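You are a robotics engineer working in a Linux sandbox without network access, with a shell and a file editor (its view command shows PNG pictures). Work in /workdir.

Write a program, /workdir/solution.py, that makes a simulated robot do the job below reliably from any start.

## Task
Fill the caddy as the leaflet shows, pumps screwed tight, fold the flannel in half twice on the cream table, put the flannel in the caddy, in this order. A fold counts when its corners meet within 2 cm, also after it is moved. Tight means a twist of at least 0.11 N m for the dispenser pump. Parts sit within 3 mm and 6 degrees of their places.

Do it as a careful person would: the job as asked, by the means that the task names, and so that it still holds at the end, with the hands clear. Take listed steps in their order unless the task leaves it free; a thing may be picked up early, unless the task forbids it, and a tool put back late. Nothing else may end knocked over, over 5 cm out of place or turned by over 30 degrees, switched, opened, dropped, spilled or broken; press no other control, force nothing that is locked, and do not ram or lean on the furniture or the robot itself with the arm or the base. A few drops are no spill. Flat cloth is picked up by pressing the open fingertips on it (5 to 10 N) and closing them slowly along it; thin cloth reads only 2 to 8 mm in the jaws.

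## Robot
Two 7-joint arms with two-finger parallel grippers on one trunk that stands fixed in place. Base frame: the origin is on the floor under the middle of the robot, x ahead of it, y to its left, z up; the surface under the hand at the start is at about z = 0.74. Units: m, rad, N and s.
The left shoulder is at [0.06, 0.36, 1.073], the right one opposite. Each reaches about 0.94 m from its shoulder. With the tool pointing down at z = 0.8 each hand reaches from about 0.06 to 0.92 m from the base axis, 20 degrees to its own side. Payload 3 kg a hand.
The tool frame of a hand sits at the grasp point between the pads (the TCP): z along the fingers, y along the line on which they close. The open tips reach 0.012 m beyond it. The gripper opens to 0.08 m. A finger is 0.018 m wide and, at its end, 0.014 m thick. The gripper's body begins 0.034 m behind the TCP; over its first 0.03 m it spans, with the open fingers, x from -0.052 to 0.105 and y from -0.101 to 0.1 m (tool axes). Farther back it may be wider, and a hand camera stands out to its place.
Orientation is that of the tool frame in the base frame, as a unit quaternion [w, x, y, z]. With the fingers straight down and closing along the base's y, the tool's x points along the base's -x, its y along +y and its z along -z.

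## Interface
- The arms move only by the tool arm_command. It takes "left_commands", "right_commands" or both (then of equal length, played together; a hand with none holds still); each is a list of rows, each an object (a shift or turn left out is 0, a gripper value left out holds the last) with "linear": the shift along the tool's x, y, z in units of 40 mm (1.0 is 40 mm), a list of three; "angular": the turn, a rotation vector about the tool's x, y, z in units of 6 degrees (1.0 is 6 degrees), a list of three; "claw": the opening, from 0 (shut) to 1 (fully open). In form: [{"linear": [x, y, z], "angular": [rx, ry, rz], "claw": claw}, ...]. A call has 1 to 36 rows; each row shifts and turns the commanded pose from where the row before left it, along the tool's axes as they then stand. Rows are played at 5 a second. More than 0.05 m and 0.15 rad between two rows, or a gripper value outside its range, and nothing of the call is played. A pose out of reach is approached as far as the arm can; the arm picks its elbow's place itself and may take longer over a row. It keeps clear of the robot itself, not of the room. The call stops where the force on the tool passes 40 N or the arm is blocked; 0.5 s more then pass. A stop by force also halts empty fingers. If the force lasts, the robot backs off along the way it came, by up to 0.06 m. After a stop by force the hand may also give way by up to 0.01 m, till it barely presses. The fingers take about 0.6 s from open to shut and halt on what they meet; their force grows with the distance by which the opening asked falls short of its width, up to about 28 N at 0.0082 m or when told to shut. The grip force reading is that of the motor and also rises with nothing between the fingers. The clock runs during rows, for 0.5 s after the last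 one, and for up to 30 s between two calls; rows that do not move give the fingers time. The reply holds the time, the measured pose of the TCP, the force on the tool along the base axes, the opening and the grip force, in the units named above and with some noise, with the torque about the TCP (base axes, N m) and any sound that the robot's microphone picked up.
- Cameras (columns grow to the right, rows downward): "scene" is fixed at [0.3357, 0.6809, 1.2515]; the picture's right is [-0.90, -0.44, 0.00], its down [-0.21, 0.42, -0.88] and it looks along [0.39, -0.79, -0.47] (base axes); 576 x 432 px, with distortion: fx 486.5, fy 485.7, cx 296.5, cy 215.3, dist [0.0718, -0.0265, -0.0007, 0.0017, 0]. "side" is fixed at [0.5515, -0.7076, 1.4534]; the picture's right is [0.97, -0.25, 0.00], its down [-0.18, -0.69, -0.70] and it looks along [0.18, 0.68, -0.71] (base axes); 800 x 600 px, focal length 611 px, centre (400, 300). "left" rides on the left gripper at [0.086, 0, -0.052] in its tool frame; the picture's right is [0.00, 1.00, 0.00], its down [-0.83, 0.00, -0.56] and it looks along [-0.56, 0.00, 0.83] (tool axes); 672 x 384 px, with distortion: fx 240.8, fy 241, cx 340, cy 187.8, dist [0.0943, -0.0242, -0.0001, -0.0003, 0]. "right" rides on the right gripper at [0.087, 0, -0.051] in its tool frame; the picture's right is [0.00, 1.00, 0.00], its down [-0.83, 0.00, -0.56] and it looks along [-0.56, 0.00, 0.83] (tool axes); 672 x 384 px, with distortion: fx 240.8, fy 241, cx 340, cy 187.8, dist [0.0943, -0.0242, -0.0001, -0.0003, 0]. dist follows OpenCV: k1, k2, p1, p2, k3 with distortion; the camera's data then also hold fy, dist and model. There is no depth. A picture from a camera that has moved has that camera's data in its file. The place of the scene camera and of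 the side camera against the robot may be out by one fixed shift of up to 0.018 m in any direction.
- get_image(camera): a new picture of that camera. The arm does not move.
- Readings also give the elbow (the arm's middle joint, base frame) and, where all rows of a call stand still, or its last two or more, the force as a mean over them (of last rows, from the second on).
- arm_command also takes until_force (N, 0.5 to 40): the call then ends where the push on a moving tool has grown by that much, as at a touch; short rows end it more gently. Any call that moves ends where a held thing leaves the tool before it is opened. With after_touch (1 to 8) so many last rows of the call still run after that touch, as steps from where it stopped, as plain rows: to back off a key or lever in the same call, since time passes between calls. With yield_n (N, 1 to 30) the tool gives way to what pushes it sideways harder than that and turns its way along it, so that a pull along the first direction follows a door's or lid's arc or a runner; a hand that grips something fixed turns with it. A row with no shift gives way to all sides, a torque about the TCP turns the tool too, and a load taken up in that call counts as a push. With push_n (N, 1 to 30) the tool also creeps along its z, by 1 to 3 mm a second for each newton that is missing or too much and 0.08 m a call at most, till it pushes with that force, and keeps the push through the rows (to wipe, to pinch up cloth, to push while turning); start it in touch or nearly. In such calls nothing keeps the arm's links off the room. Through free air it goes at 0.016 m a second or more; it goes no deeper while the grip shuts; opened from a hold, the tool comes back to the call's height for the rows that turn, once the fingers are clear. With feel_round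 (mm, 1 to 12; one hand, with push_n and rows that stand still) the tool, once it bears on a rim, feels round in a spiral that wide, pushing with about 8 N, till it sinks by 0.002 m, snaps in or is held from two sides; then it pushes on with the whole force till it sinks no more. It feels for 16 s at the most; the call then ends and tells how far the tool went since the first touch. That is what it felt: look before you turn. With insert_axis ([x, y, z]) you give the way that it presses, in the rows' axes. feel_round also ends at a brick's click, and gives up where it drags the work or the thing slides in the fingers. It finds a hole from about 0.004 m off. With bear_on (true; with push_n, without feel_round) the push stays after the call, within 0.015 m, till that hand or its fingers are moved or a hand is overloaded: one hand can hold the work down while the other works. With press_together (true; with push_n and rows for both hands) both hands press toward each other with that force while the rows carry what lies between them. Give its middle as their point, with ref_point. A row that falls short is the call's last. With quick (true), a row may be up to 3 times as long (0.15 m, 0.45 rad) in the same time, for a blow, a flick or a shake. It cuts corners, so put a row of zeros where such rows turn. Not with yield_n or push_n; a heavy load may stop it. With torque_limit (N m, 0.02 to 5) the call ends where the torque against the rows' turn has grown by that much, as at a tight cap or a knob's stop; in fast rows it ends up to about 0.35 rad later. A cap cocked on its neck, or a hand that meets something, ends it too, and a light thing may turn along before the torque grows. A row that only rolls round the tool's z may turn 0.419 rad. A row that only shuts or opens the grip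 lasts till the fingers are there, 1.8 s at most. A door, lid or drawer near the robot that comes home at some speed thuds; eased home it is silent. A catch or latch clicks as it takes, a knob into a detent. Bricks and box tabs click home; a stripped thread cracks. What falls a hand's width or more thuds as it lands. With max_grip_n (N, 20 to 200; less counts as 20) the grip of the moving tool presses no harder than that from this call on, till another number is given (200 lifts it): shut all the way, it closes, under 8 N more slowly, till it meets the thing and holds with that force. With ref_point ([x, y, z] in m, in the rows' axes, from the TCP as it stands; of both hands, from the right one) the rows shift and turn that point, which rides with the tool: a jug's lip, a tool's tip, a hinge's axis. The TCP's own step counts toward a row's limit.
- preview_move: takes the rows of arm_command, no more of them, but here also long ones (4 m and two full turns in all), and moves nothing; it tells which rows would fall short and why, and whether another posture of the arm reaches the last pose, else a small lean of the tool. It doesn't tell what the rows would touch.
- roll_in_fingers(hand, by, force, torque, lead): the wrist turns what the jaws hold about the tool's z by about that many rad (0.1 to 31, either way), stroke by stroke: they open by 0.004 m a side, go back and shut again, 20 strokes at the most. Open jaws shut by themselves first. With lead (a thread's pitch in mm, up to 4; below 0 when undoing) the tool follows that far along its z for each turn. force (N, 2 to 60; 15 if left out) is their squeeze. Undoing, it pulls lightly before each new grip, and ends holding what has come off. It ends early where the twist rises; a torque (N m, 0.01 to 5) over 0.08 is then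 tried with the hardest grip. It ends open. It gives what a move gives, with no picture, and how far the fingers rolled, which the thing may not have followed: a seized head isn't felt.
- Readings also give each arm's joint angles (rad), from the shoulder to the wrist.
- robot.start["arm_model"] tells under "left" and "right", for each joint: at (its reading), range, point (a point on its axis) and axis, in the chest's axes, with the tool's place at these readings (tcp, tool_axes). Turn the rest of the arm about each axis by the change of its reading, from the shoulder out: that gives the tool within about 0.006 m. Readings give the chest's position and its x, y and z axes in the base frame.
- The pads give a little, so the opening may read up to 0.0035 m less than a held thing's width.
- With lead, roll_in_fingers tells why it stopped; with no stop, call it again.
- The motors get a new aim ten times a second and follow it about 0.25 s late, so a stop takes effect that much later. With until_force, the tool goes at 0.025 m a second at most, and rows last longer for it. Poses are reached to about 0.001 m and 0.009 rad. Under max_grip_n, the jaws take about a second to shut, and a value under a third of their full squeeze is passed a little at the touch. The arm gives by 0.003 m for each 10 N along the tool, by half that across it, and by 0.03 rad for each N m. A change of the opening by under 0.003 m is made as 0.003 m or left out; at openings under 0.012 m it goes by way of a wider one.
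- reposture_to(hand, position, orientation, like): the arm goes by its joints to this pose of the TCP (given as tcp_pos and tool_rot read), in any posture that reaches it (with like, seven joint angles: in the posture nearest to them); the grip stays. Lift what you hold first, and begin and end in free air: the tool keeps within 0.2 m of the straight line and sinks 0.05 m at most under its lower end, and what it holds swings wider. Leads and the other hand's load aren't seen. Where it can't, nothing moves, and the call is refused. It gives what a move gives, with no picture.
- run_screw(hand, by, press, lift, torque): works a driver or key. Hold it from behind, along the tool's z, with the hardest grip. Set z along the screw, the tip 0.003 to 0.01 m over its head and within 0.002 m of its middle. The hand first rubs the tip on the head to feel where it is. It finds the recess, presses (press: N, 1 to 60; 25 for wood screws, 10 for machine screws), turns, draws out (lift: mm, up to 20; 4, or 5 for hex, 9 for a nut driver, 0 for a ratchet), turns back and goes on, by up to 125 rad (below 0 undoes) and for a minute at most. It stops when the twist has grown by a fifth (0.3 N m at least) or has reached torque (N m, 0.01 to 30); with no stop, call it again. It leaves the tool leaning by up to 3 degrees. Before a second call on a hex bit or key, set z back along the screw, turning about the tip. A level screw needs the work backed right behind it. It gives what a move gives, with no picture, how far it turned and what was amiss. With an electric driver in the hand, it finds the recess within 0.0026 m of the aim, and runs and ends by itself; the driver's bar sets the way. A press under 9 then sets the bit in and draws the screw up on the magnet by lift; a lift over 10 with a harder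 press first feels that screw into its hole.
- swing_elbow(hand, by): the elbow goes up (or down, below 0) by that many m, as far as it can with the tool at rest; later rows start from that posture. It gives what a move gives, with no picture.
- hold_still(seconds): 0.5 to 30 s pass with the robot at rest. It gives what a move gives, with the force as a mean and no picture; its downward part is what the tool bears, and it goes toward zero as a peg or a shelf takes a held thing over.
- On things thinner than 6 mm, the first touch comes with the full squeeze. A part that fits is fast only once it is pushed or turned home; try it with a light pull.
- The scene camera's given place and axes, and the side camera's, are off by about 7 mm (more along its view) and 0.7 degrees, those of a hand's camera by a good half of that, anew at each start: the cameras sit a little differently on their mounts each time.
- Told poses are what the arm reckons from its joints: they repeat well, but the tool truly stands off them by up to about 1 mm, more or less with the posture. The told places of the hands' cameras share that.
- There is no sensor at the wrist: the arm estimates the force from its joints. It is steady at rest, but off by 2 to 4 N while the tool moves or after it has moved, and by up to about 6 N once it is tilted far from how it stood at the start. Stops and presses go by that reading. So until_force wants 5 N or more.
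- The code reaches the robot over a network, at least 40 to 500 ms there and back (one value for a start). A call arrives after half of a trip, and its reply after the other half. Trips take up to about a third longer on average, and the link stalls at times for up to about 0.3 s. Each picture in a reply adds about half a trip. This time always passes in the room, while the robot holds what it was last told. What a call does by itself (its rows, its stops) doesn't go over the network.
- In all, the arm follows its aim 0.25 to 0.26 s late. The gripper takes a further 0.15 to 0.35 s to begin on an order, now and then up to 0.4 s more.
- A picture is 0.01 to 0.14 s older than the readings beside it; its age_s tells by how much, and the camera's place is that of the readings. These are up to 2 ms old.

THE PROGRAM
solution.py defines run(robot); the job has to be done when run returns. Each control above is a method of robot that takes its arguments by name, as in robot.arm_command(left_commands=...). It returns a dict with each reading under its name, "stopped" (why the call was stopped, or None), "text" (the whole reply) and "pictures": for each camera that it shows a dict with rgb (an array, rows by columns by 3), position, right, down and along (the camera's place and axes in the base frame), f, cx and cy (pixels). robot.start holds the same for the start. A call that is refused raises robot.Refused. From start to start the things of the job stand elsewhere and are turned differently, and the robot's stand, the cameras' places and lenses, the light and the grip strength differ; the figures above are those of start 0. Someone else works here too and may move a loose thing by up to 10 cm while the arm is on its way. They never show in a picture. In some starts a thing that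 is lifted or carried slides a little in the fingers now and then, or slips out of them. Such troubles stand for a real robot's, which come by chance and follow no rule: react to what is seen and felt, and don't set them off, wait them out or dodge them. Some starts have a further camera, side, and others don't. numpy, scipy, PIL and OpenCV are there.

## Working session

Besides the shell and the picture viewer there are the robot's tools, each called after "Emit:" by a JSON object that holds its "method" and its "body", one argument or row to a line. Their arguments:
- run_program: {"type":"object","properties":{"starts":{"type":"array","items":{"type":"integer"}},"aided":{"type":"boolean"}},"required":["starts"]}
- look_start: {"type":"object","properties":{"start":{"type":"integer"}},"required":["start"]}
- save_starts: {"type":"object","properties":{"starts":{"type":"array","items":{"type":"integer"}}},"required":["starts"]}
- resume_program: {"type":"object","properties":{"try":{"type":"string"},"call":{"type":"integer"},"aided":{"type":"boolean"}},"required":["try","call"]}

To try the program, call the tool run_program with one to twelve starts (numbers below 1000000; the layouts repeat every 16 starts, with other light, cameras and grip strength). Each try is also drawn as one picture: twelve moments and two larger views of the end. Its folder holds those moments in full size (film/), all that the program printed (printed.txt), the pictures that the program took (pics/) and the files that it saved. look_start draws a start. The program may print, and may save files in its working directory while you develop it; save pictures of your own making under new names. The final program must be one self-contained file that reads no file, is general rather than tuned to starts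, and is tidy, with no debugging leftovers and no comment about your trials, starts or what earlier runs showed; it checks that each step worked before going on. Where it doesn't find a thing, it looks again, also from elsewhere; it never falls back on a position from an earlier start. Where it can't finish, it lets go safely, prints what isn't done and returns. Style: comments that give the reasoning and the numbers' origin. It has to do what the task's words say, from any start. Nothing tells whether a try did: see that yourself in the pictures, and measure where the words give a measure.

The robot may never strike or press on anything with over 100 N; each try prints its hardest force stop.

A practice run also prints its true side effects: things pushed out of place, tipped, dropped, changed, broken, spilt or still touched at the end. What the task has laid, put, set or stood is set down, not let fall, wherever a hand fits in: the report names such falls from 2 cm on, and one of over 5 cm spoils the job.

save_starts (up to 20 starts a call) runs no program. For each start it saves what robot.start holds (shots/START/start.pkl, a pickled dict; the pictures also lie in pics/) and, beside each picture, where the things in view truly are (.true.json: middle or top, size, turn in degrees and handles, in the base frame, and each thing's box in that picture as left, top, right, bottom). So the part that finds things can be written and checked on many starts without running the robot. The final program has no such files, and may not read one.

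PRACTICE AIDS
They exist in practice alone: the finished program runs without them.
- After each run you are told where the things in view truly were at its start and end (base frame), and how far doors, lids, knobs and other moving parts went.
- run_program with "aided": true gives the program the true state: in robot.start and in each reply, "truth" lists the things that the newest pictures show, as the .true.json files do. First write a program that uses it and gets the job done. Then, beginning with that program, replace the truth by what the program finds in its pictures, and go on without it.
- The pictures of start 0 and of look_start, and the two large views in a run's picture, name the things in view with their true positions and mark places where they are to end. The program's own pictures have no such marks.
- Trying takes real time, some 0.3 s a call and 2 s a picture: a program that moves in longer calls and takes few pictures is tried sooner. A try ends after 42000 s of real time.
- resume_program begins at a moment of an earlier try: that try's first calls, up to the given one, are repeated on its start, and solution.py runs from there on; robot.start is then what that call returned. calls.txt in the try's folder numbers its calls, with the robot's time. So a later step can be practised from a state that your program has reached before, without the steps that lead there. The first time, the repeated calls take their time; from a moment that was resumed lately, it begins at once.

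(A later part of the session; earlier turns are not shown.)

View /workdir/v/all_scene.png

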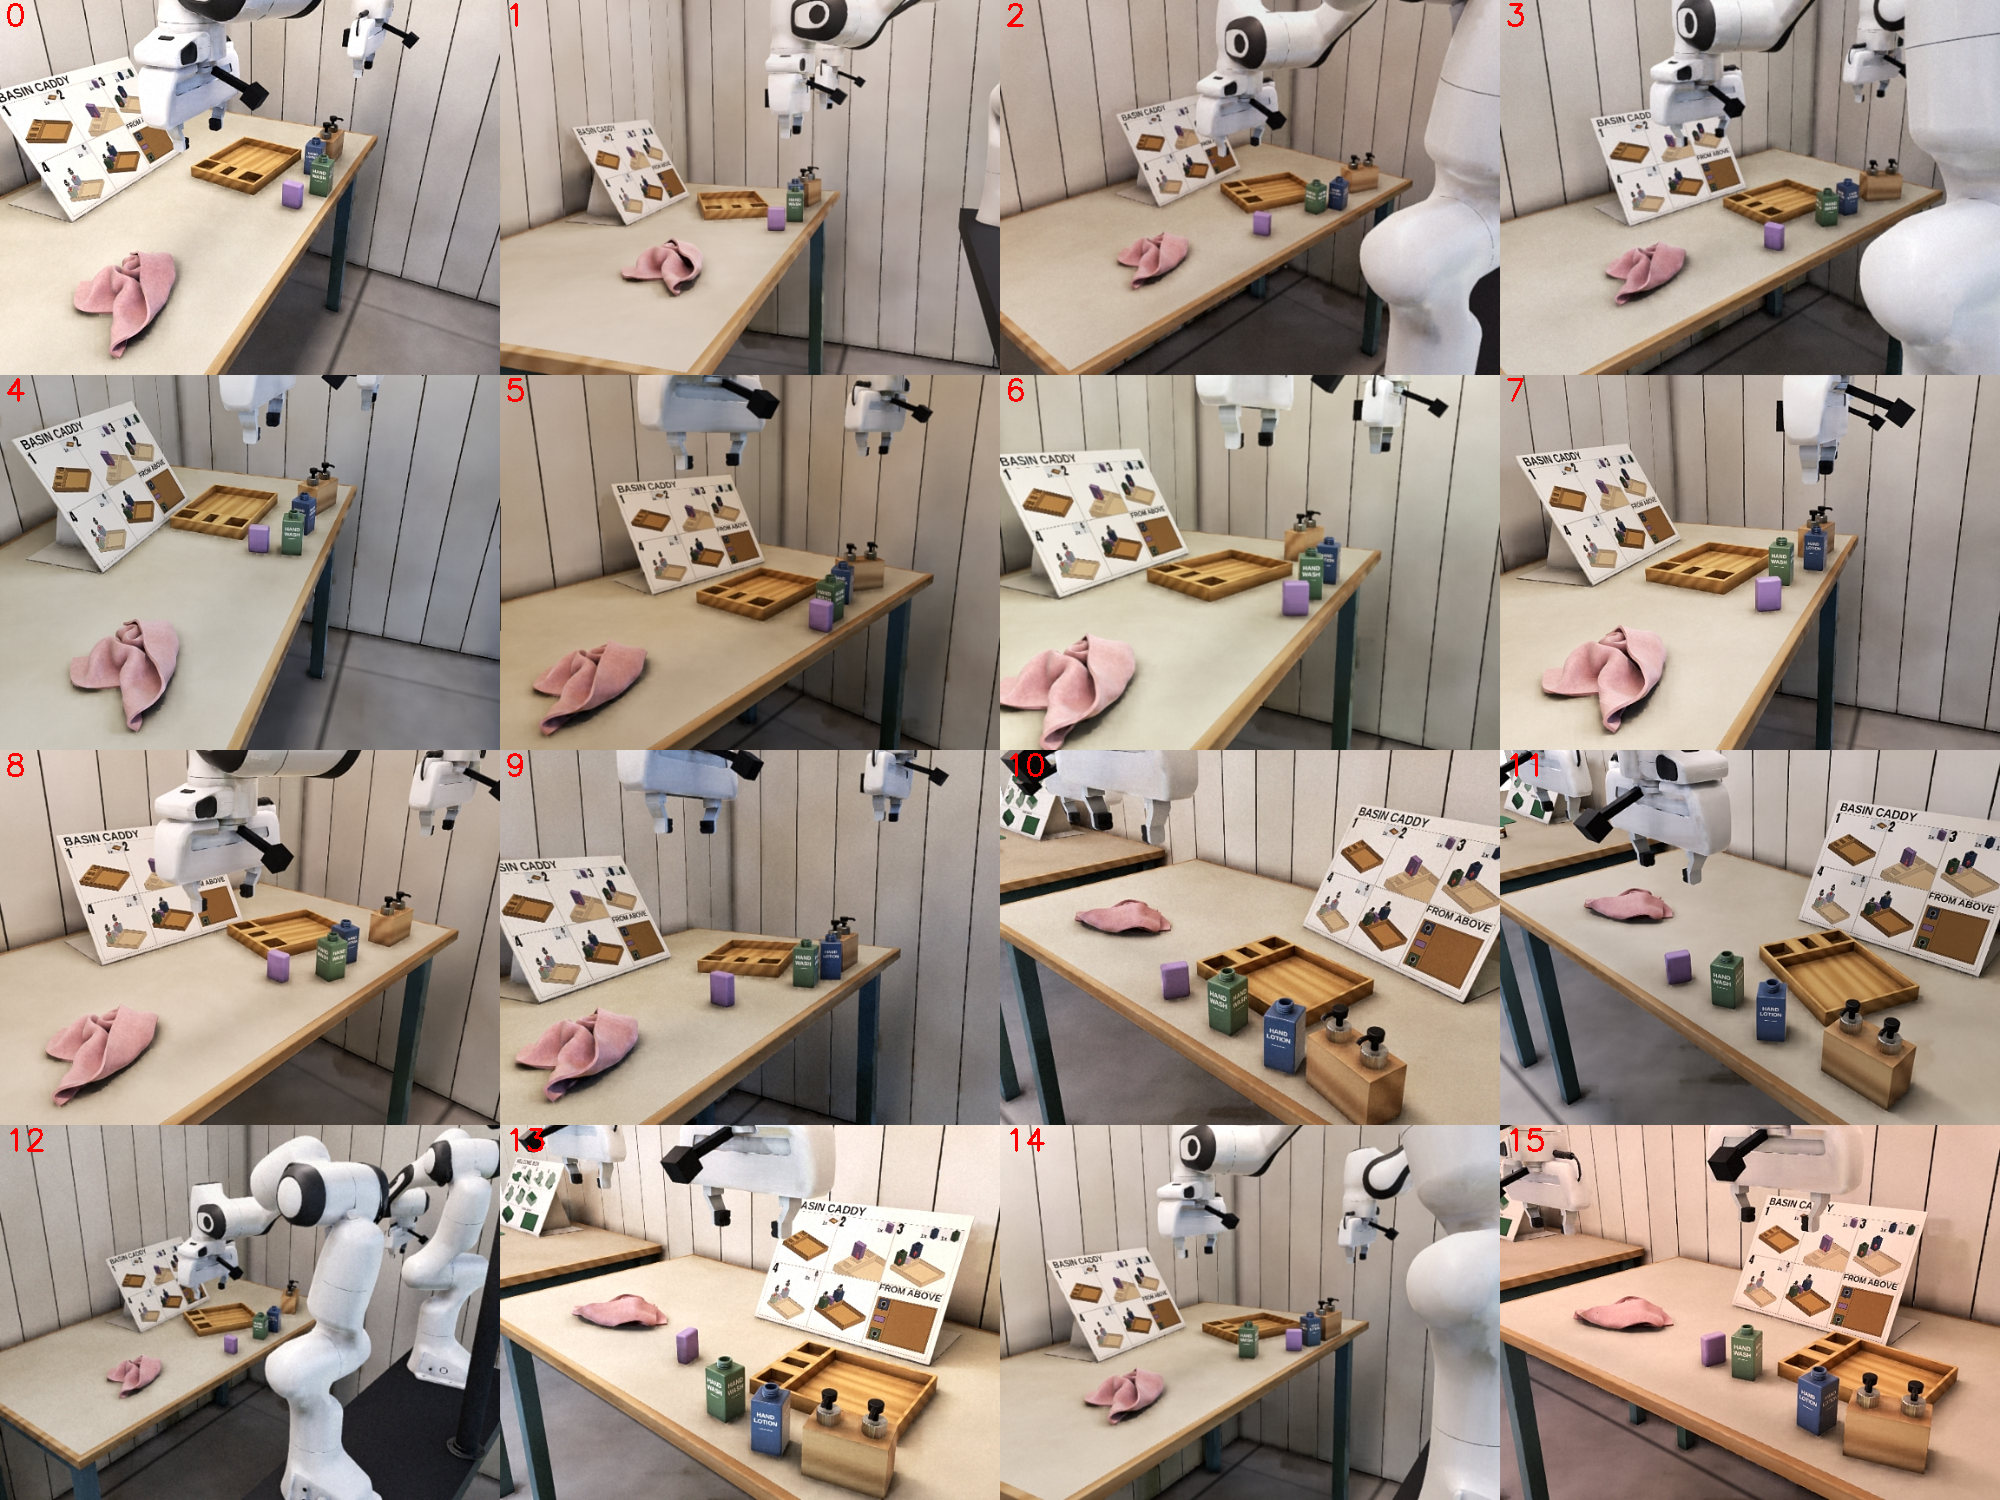

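View /workdir/v/all_side.png

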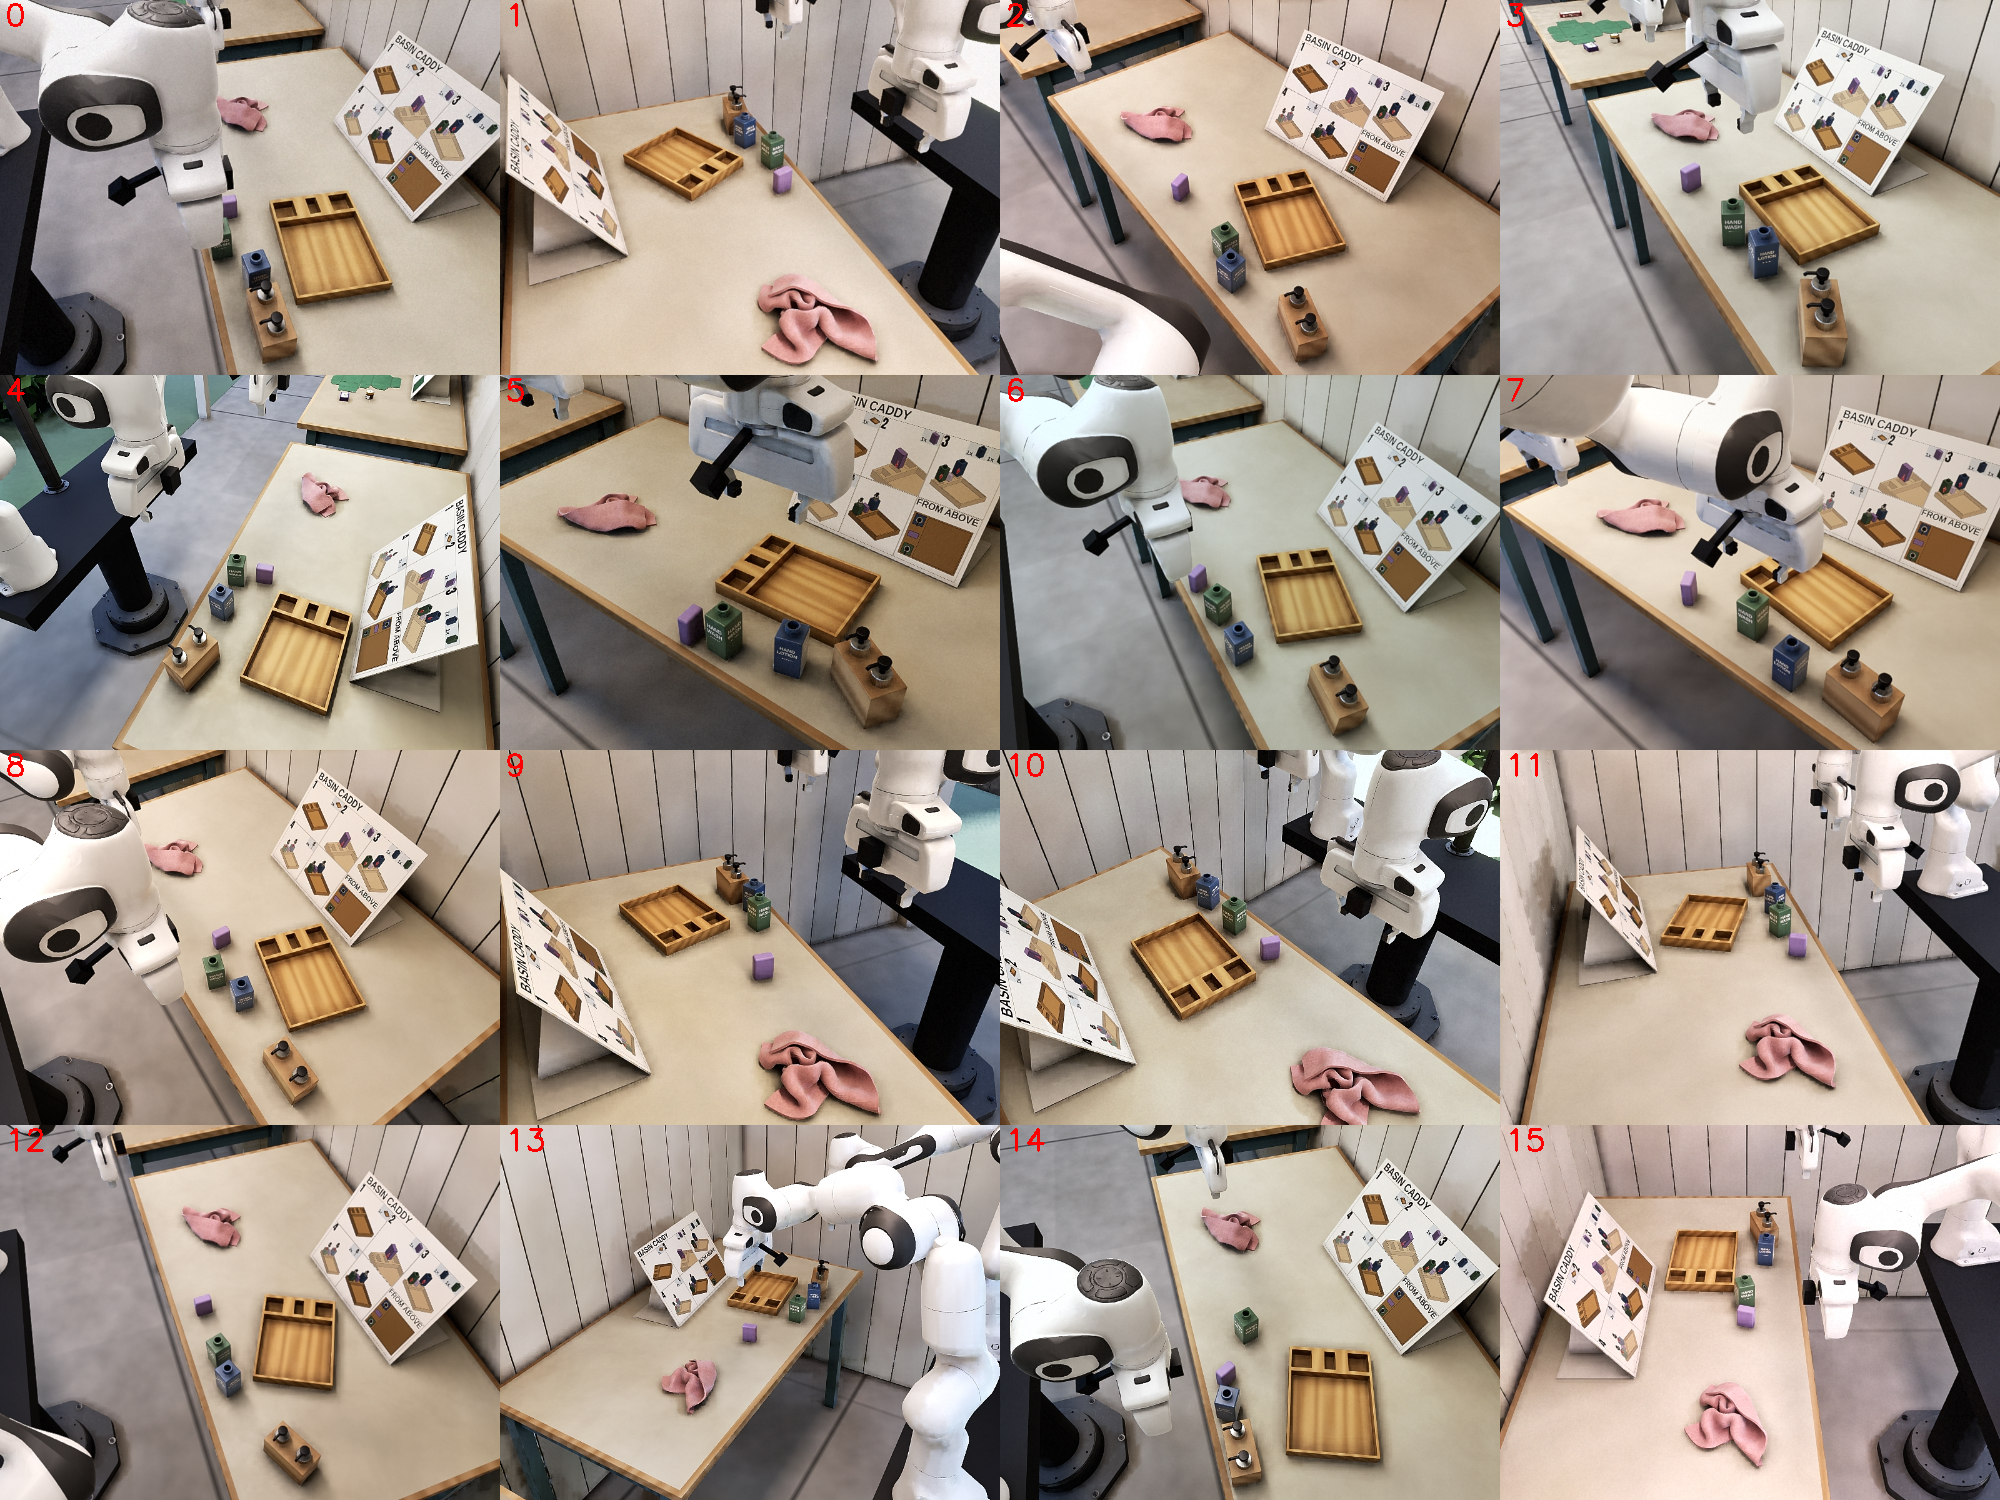

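View /workdir/v/all_left.png

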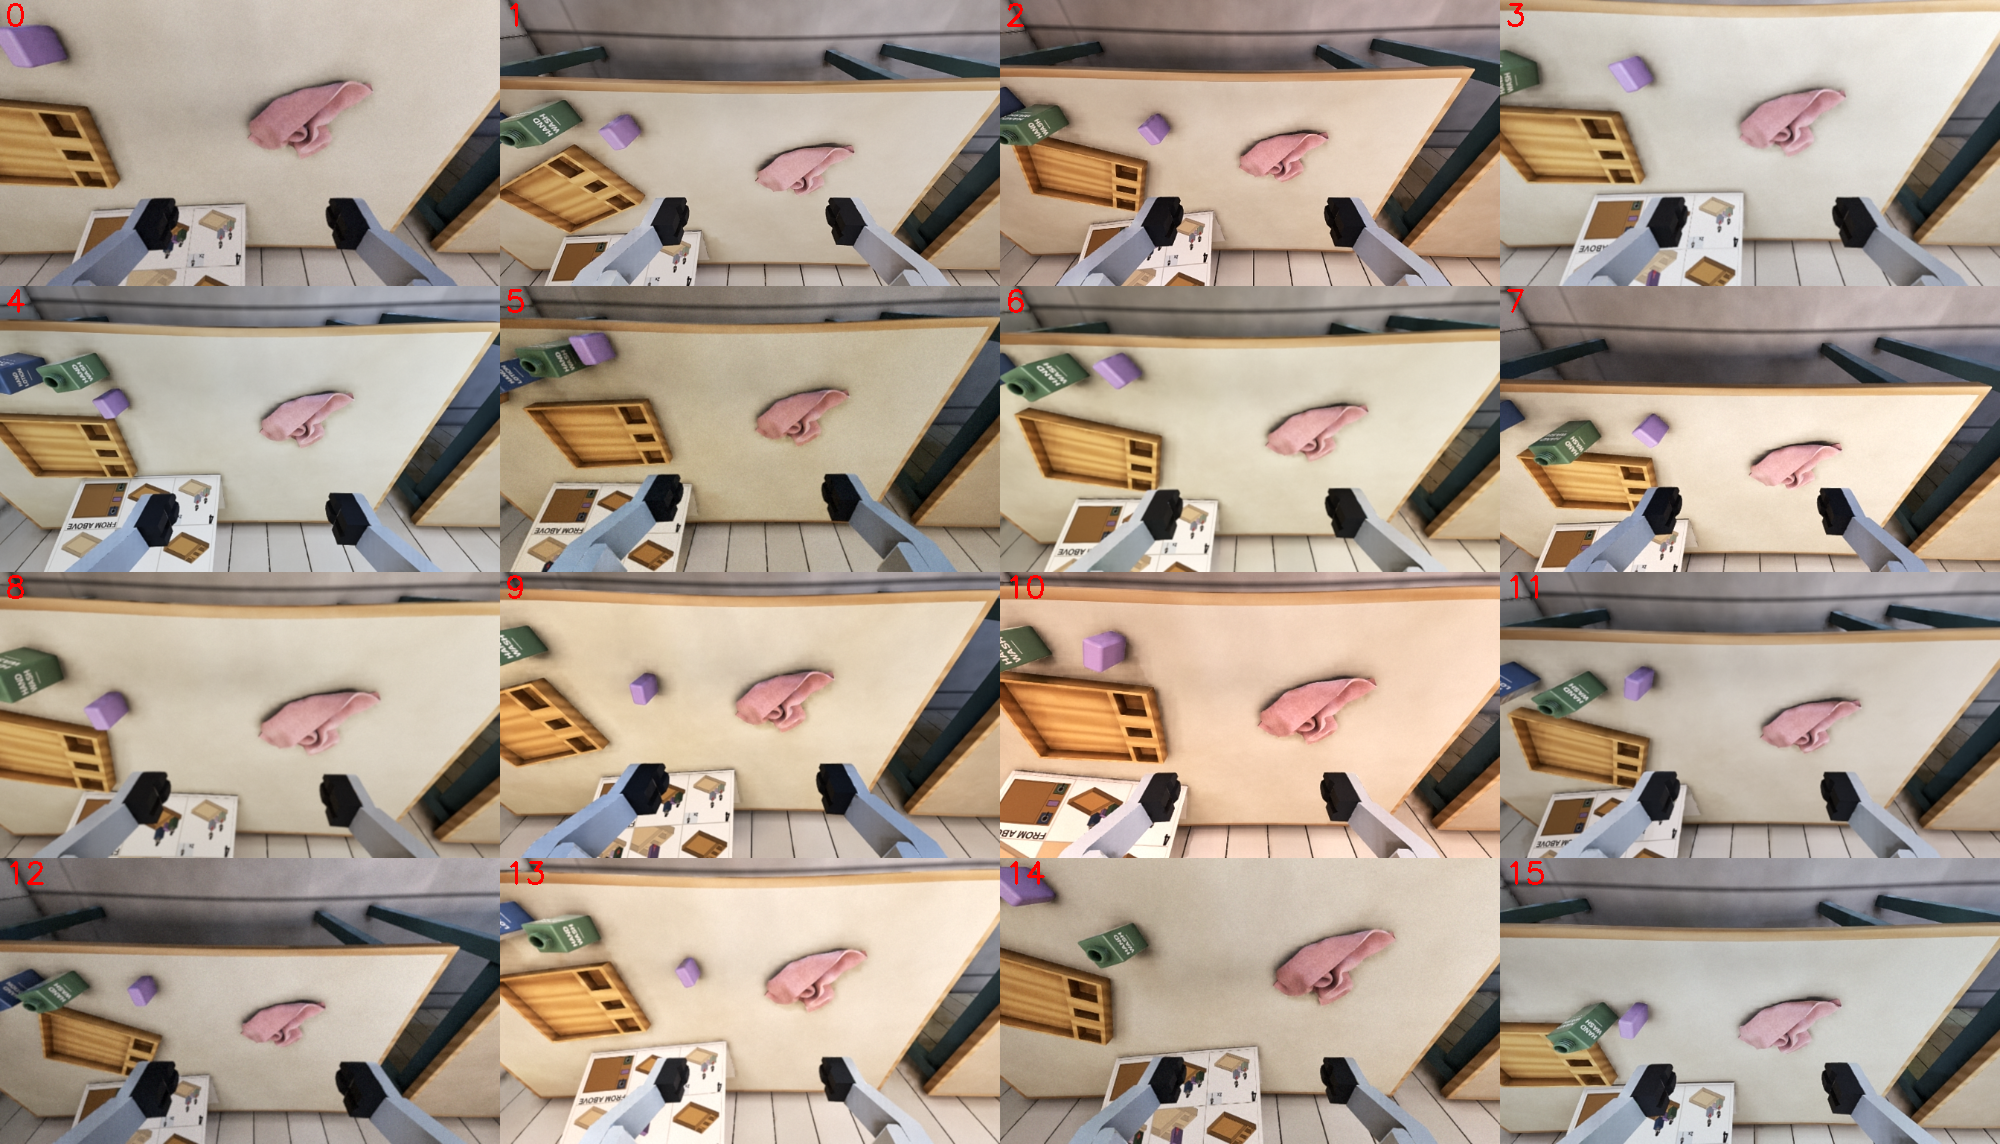

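View /workdir/v/all_right.png

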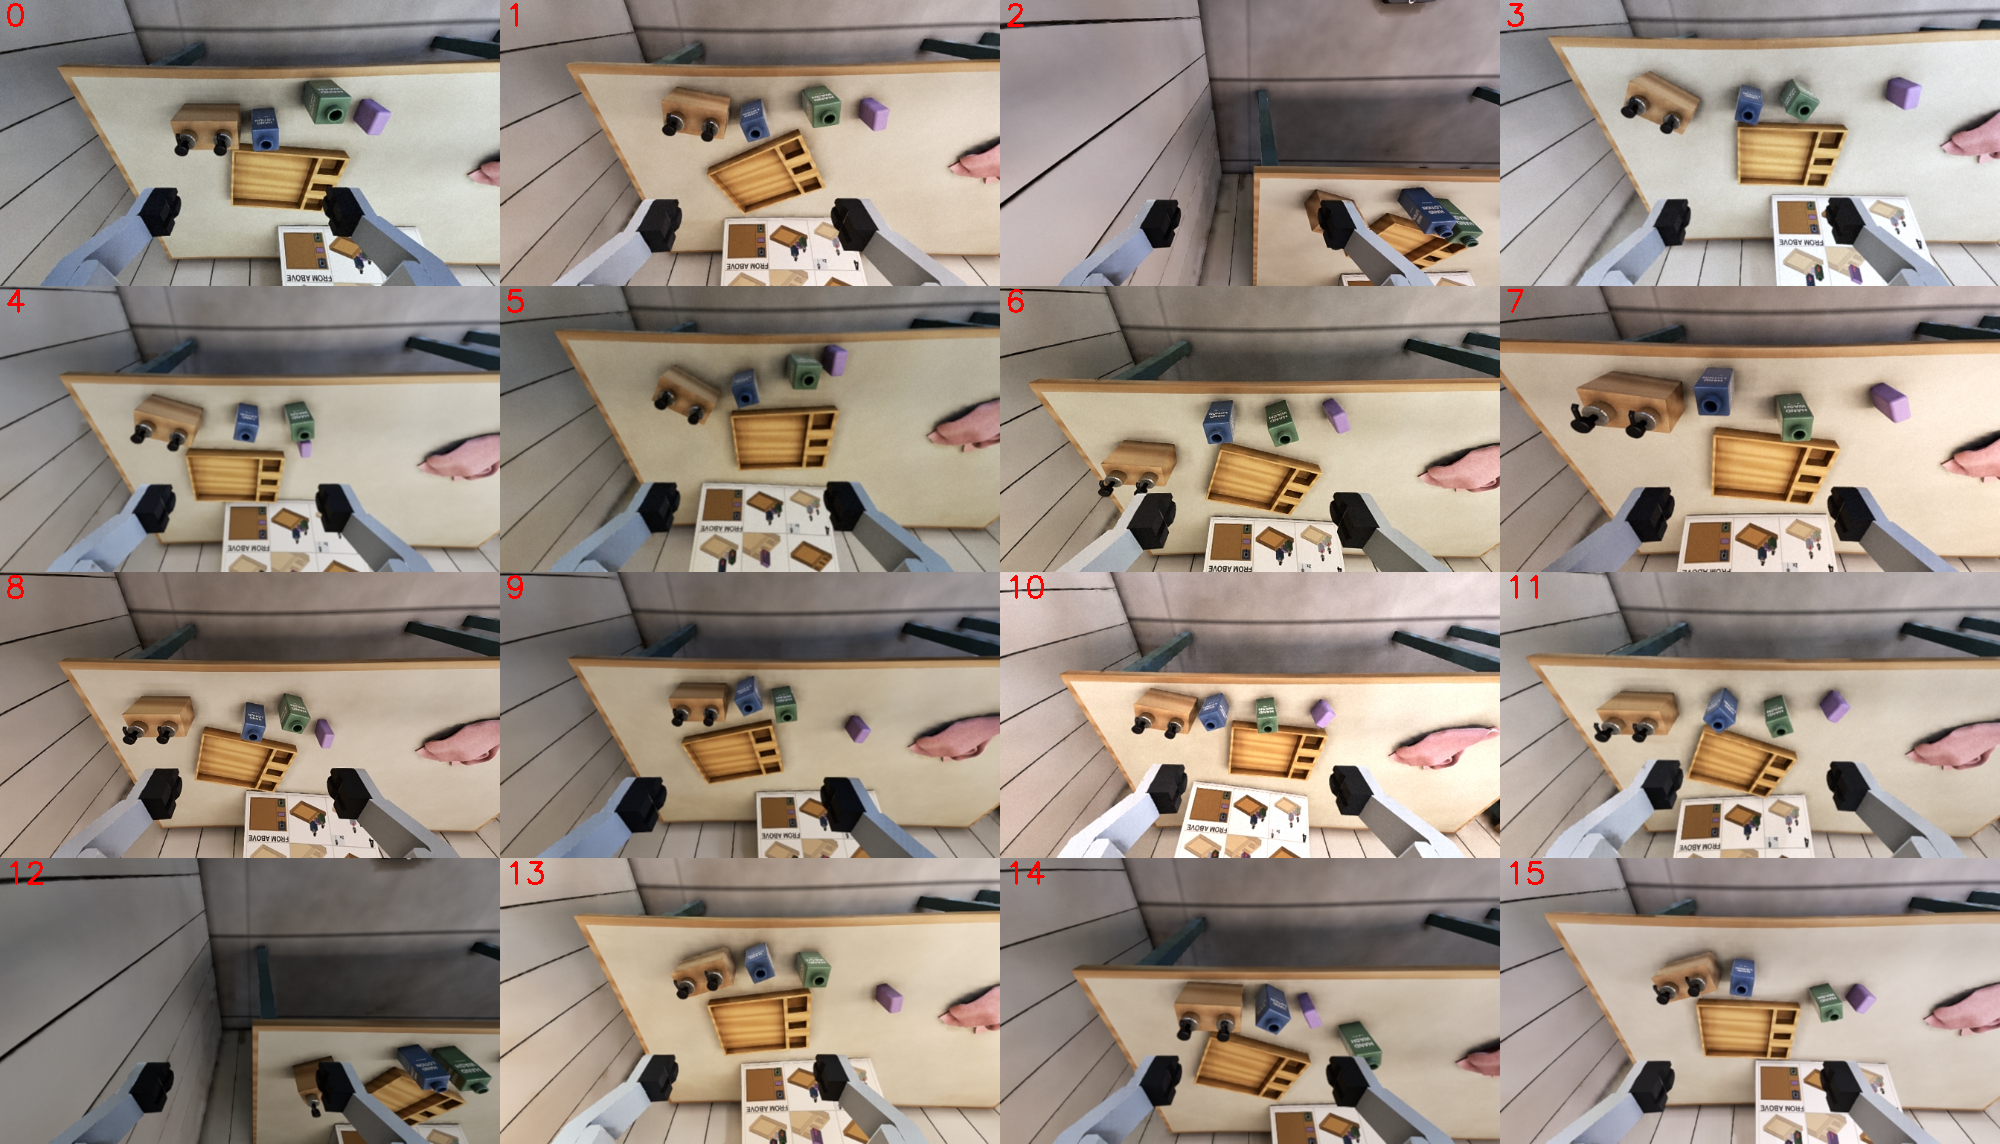

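```bash
cd /workdir; python3 -c "
import pickle,numpy as np,cv2
s=pickle.load(open('shots/7/start.pkl','rb'))
im=s['pictures']['side']['rgb'][:,:,::-1]
a=cv2.resize(im[40:340,480:800],None,fx=3,fy=3,interpolation=cv2.INTER_CUBIC)
s=pickle.load(open('shots/13/start.pkl','rb'))
im=s['pictures']['scene']['rgb'][:,:,::-1]
b=cv2.resize(im[70:295,295:560],None,fx=4,fy=4,interpolation=cv2.INTER_CUBIC)
cv2.imwrite('v/a.png',np.hstack([a,b]))
s=pickle.load(open('shots/9/start.pkl','rb'))
im=s['pictures']['side']['rgb'][:,:,::-1]
a=cv2.resize(im[420:600,390:630],None,fx=4,fy=4,interpolation=cv2.INTER_CUBIC)
s=pickle.load(open('shots/0/start.pkl','rb'))
im=s['pictures']['left']['rgb'][:,:,::-1]
b=cv2.resize(im[70:250,300:540],None,fx=4,fy=4,interpolation=cv2.INTER_CUBIC)
cv2.imwrite('v/b.png',np.hstack([a,b]))
"
```

```text
(no output)
```

View /workdir/v/a.png

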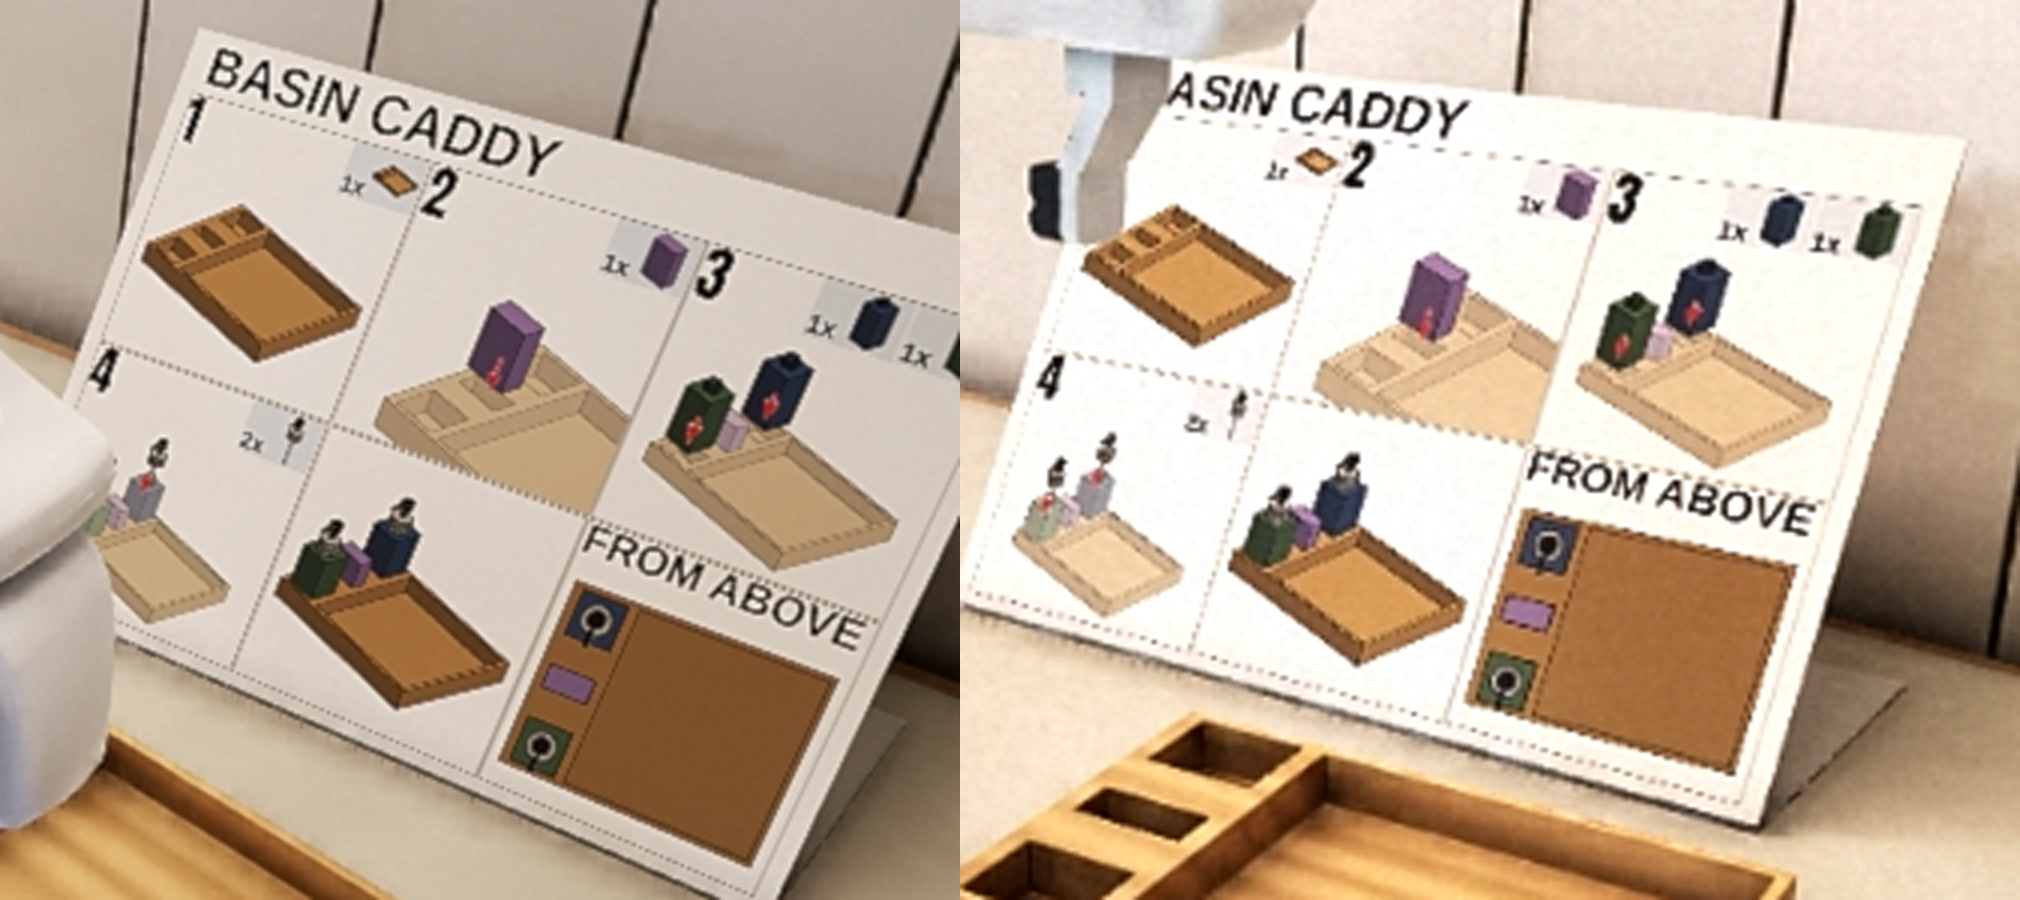

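View /workdir/v/b.png

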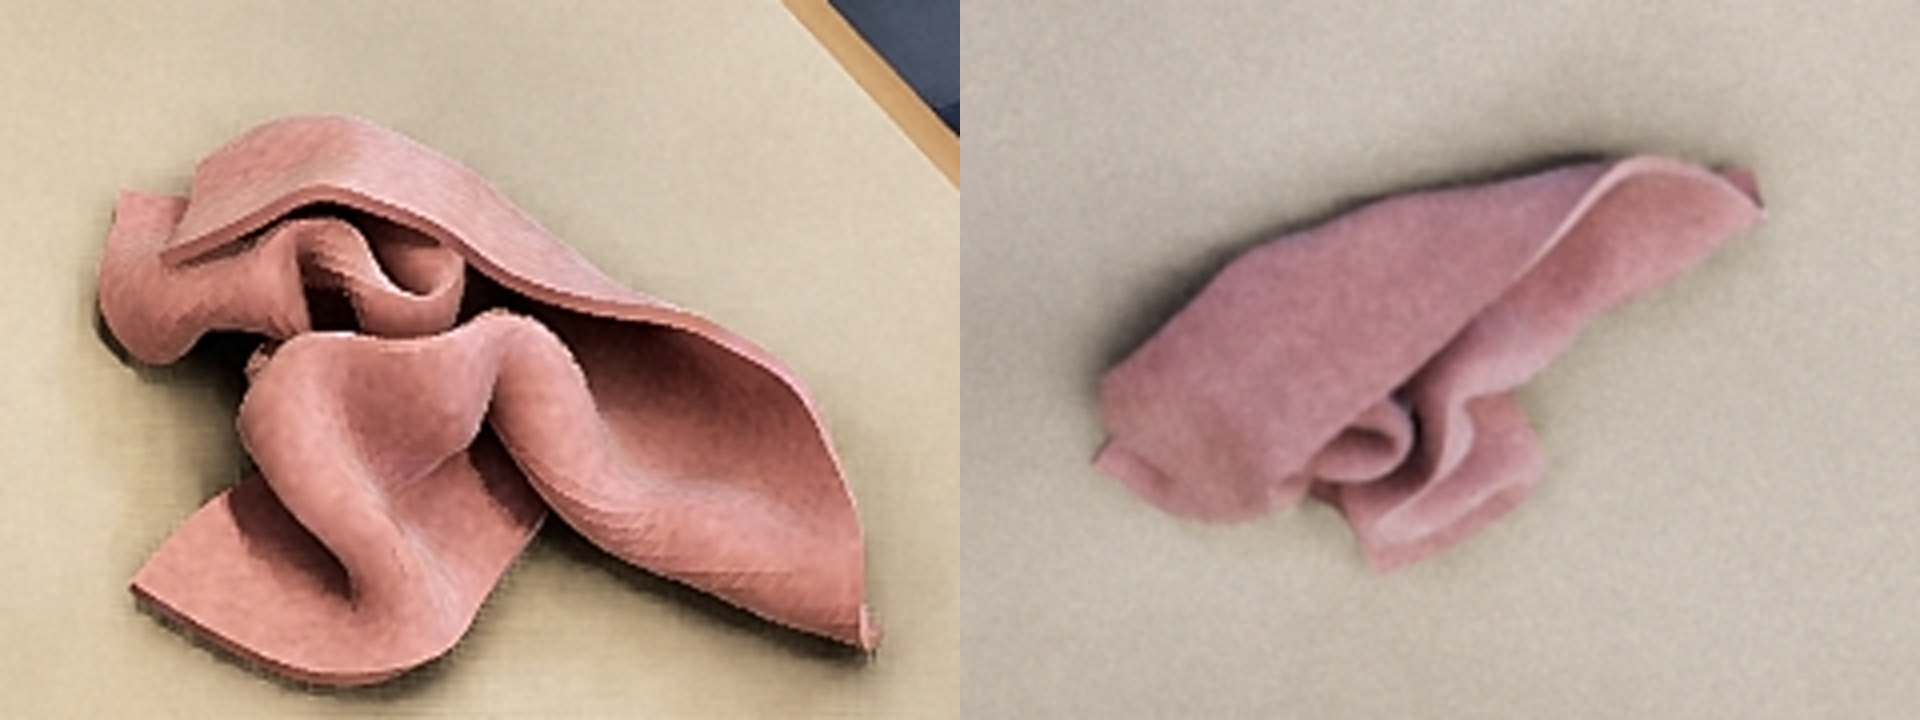

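```bash
mkdir -p /workdir/dev && cd /workdir/dev && cat > lib0.py <<'EOF'
import math, time, pickle, json
import numpy as np
import cv2
from scipy.spatial.transform import Rotation as Rot

TABLE = 0.74
def rz(a): return Rot.from_rotvec([0,0,a]).as_matrix()
def rv(v): return Rot.from_rotvec(v).as_matrix()
def logm(R): return Rot.from_matrix(R).as_rotvec()
DOWN = np.diag([-1.0,1.0,-1.0])
def qmat(q): return Rot.from_quat([q[1],q[2],q[3],q[0]]).as_matrix()
def down(yaw=0.0, lean=0.0, toward=None):
    """yaw about vertical (deg), lean (deg): fingers point toward azimuth `toward` (default yaw)."""
    yaw=math.radians(yaw); t=yaw if toward is None else math.radians(toward)
    ax=np.array([math.sin(t),-math.cos(t),0.0])
    return rv(ax*math.radians(lean))@rz(yaw)@DOWN

class Bot:
    def __init__(s, robot):
        s.r=robot; s.last=dict(robot.start); s.n=0; s.truth={}; s.take(robot.start); s.shots=[]
    def take(s,rep):
        s.rep=rep
        s.last.update({k:v for k,v in rep.items() if k!='pictures'})
        if rep.get('truth'):
            t=rep['truth']
            s.truth=t
        return rep
    def pos(s,h): return np.array(s.last[h+'_tcp_pos'],float)
    def rot(s,h): return qmat(s.last[h+'_tool_rot'])
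    def force(s,h): return np.array(s.last[h+'_contact_force'],float)
    def width(s,h): return s.last[h+'_grip_width']
    def show(s,h,tag=''):
        l=s.last
        print(f"{tag} t={l['time']:.1f} {h} p={l[h+'_tcp_pos']} q={l[h+'_tool_rot']} F={l[h+'_contact_force']} M={l[h+'_moment']} w={l[h+'_grip_width']} g={l[h+'_gripper_force']} j={l[h+'_joint angles']} stop={s.rep.get('stopped')}")
    def rows(s,h,poses,claws=None):
        p,R=s.pos(h),s.rot(h); out=[]
        for i,(q,S) in enumerate(poses):
            row={'linear':(R.T@(q-p)/0.04).tolist(),'angular':(logm(R.T@S)/math.radians(6)).tolist()}
            if claws is not None and claws[i] is not None: row['claw']=float(claws[i])
            out.append(row); p,R=q,S
        return out
    def line(s,p0,R0,p1,R1,n):
        w=logm(R0.T@R1)
        return [(p0+(p1-p0)*k/n,R0@rv(w*k/n)) for k in range(1,n+1)]
    def steps(s,p0,R0,p1,R1,v,w=0.14):
        return max(1,math.ceil(np.linalg.norm(p1-p0)/(v*0.2)),math.ceil(np.linalg.norm(logm(R0.T@R1))/w))
    def play(s,paths,claws=None,**kw):
        n=max(len(p) for p in paths.values())
        for i in range(0,n,36):
            args={}
            for h,p in paths.items():
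                p=p+[p[-1]]*(n-len(p))
                c=None
                if claws and h in claws and claws[h] is not None:
                    c=claws[h] if isinstance(claws[h],list) else [claws[h]]*n
                    c=c[i:i+36]
                args[h+'_commands']=s.rows(h,p[i:i+36],c)
            rep=s.take(s.r.arm_command(**args,**kw))
            if rep.get('stopped'):
                print('STOPPED',rep['stopped']); break
        return rep
    def go(s,h,*wps,v=0.2,claw=None,still=0,**kw):
        p,R=s.pos(h),s.rot(h); path=[]
        for q,S in wps:
            q=p if q is None else np.array(q,float); S=R if S is None else S
            path+=s.line(p,R,q,S,s.steps(p,R,q,S,v)); p,R=q,S
        path+=[path[-1]]*still
        return s.play({h:path},{h:claw},**kw)
    def go2(s,*wps,v=0.2,claw=None,still=0,**kw):
        cur={h:(s.pos(h),s.rot(h)) for h in ('left','right')}; paths={'left':[],'right':[]}
        for wp in wps:
            nx={}
            for h,(q,S) in zip(('left','right'),wp):
                nx[h]=(cur[h][0] if q is None else np.array(q,float),cur[h][1] if S is None else S)
            n=max(s.steps(*cur[h],*nx[h],v) for h in nx)
            for h in nx: paths[h]+=s.line(*cur[h],*nx[h],n)
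            cur=nx
        for h in paths: paths[h]+=[paths[h][-1]]*still
        return s.play(paths,{'left':claw,'right':claw},**kw)
    def grip(s,h,c,**kw):
        return s.take(s.r.arm_command(**{h+'_commands':[{'claw':c}]},**kw))
    def look(s,cam,tag=None):
        rep=s.take(s.r.get_image(camera=cam))
        pic=rep['pictures'][cam]
        if tag:
            d=dict(pic); d['readings']={k:v for k,v in s.last.items() if k not in('text','arm_model')}; d['cam']=cam
            pickle.dump(d,open(f'shot_{tag}.pkl','wb'))
        return pic
    def things(s):
        t=s.truth
        return t['things'] if isinstance(t,dict) and 'things' in t else t
EOF
cat > e1.py <<'EOF'
def run(robot):
    b=Bot(robot)
    print(robot.start.keys()); print(robot.start.get('truth'))
    t0=time.time()
    r=b.go('right',([0.6,-0.3,1.0],down(0)))
    print(r.keys()); print(r['text']); print(list(r.get('pictures',{})), time.time()-t0)
    b.show('right')
    views=[([0.80,-0.17,0.90],down(0,20)),([0.83,-0.2,0.86],down(0,34)),([0.78,-0.2,1.0],down(0,0)),([0.70,-0.22,0.92],down(0,0)),([0.66,-0.41,0.92],down(0,0)),
           ([0.70,-0.41,0.92],down(0,-20)),([0.66,-0.39,0.93],down(-90,0)),([0.6,-0.41,0.93],down(0,25))]
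    for i,(p,R) in enumerate(views):
        b.go('right',(p,R)); b.show('right',str(i))
        t0=time.time(); b.look('right',f'v{i}'); print(time.time()-t0)
    print(b.rep['text']); print(b.rep.keys())
EOF
cat lib0.py e1.py > ../solution.py
```

```text
(no output)
```

Emit:
{"method": "run_program", "body": {
  "starts": [0],
  "aided": true
}}

```text
start 0: the program ran to its end; ended at 17 s after 17 calls; force stops 0; side effects: none; picture: runs/002_start0/film.png
truly, at the start (base frame, m): caddy middle [0.823, -0.261, 0.755], turned -95.0 degrees; hand wash bottle middle [0.597, -0.214, 0.789], turned -89.0 degrees; hand lotion bottle middle [0.65, -0.313, 0.789], turned -86.0 degrees; soap bar middle [0.634, -0.119, 0.771], turned -3.0 degrees; dispenser pump middle [0.641, -0.386, 0.805], turned -90.0 degrees; dispenser pump middle [0.641, -0.446, 0.805], turned -90.0 degrees; flannel middle [0.765, 0.273, 0.761], its own corners [[0.864, 0.297, 0.744], [0.808, 0.173, 0.743], [0.818, 0.22, 0.769], [0.692, 0.39, 0.743]], 31% lying open; cream table top [0.915, -0.02, 0.74], turned -90.0 degrees; caddy top [0.82, -0.292, 0.746], turned -95.0 degrees; pump holder middle [0.648, -0.416, 0.777], turned -90.0 degrees
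truly, at the end (base frame, m): caddy middle [0.823, -0.261, 0.755], turned -95.0 degrees; hand wash bottle middle [0.597, -0.214, 0.789], turned -89.0 degrees; hand lotion bottle middle [0.65, -0.313, 0.789], turned -86.0 degrees; soap bar middle [0.634, -0.119, 0.771], turned -3.0 degrees; dispenser pump middle [0.641, -0.386, 0.805], turned -90.0 degrees; dispenser pump middle [0.641, -0.446, 0.805], turned -90.0 degrees; flannel middle [0.765, 0.273, 0.761], its own corners [[0.864, 0.297, 0.744], [0.808, 0.173, 0.743], [0.818, 0.22, 0.769], [0.692, 0.39, 0.743]], 31% lying open; cream table top [0.915, -0.02, 0.74], turned -90.0 degrees; caddy top [0.82, -0.292, 0.746], turned -95.0 degrees; pump holder middle [0.648, -0.416, 0.777], turned -90.0 degrees
.316, 0.089, 1.78, -0.033, 1.045, 0.3]
left_elbow: [0.2311, 0.3179, 1.3479]
right_tcp_pos: [0.6004, -0.2992, 0.9998]
right_tool_rot: [-0.002, -0.001, 1.0, -0.001]
right_contact_force: [-1.7, -0.5, 0.3]
right_moment: [0.08, -0.19, 0.01]
right_grip_width: 0.08
right_gripper_force: 0.0
right_joint angles: [0.026, 0.072, 0.087, 2.173, -0.009, 0.901, 0.117]
right_elbow: [0.165, -0.3501, 1.3819]
right joints allow a turn about the tool's z of: [1.92, -3.665]
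chest position: [-0.0, -0.0002, 1.073]
chest axes: [[1.0, 0.0, 0.0002], [0.0, 1.0, 0.0001], [-0.0002, -0.0001, 1.0]]
[] 2.9092087745666504
 t=1.0 right p=[0.6004, -0.2992, 0.9998] q=[-0.002, -0.001, 1.0, -0.001] F=[-1.7, -0.5, 0.3] M=[0.08, -0.19, 0.01] w=0.08 g=0.0 j=[0.026, 0.072, 0.087, 2.173, -0.009, 0.901, 0.117] stop=None
0 t=3.2 right p=[0.8, -0.1711, 0.9011] q=[0.176, 0.003, 0.984, -0.001] F=[-0.3, 0.1, 0.5] M=[0.0, -0.05, 0.07] w=0.08 g=0.0 j=[0.232, 0.712, 0.028, 1.576, -0.213, 0.518, 0.422] stop=None
1.4765625
1 t=4.5 right p=[0.8311, -0.2007, 0.8608] q=[0.29, 0.0, 0.957, 0.001] F=[0.1, 0.8, 0.1] M=[-0.2, -0.06, 0.05] w=0.08 g=0.1 j=[0.279, 0.834, -0.11, 1.593, -0.3, 0.148, 0.515] stop=None
1.3161242008209229
2 t=6.3 right p=[0.7782, -0.1991, 0.9999] q=[0.004, -0.002, 1.0, 0.001] F=[-0.1, 1.0, 1.3] M=[-0.04, 0.0, -0.05] w=0.08 g=0.1 j=[0.127, 0.663, 0.131, 1.292, -0.087, 1.182, 0.258] stop=None
2.0222766399383545
3 t=7.7 right p=[0.7002, -0.2201, 0.92] q=[0.0, -0.001, 1.0, -0.001] F=[1.0, 0.6, 0.5] M=[-0.03, 0.15, -0.02] w=0.08 g=0.0 j=[0.099, 0.494, 0.129, 1.785, -0.082, 0.867, 0.264] stop=None
1.4180257320404053
4 t=9.5 right p=[0.6593, -0.4097, 0.9196] q=[0.0, 0.001, 1.0, 0.001] F=[-0.9, 1.4, 0.2] M=[-0.14, -0.16, 0.02] w=0.08 g=0.0 j=[-0.136, 0.349, 0.056, 2.014, -0.026, 0.78, -0.065] stop=None
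1.4083199501037598
5 t=10.9 right p=[0.7006, -0.4108, 0.9197] q=[-0.175, 0.001, 0.985, 0.001] F=[1.0, 0.3, 0.7] M=[-0.1, 0.08, -0.02] w=0.08 g=0.0 j=[-0.106, 0.665, 0.045, 1.447, -0.049, 1.382, -0.047] stop=None
1.3184826374053955
6 t=14.0 right p=[0.6605, -0.3891, 0.9298] q=[0.002, 0.707, 0.707, 0.0] F=[0.0, 0.6, -0.1] M=[-0.02, -0.03, 0.02] w=0.08 g=0.1 j=[0.134, 0.333, -0.19, 2.016, 0.084, 0.796, 1.468] stop=None
2.043382167816162
7 t=17.2 right p=[0.5992, -0.4109, 0.9307] q=[0.215, 0.0, 0.977, -0.002] F=[0.8, 0.4, 0.0] M=[-0.1, 0.03, 0.04] w=0.08 g=0.0 j=[-0.202, 0.112, 0.129, 2.522, 0.18, 0.079, -0.253] stop=None
1.3915448188781738
taken
dict_keys(['stopped', 'text', 'taken', 'truth', 'pictures'])
```

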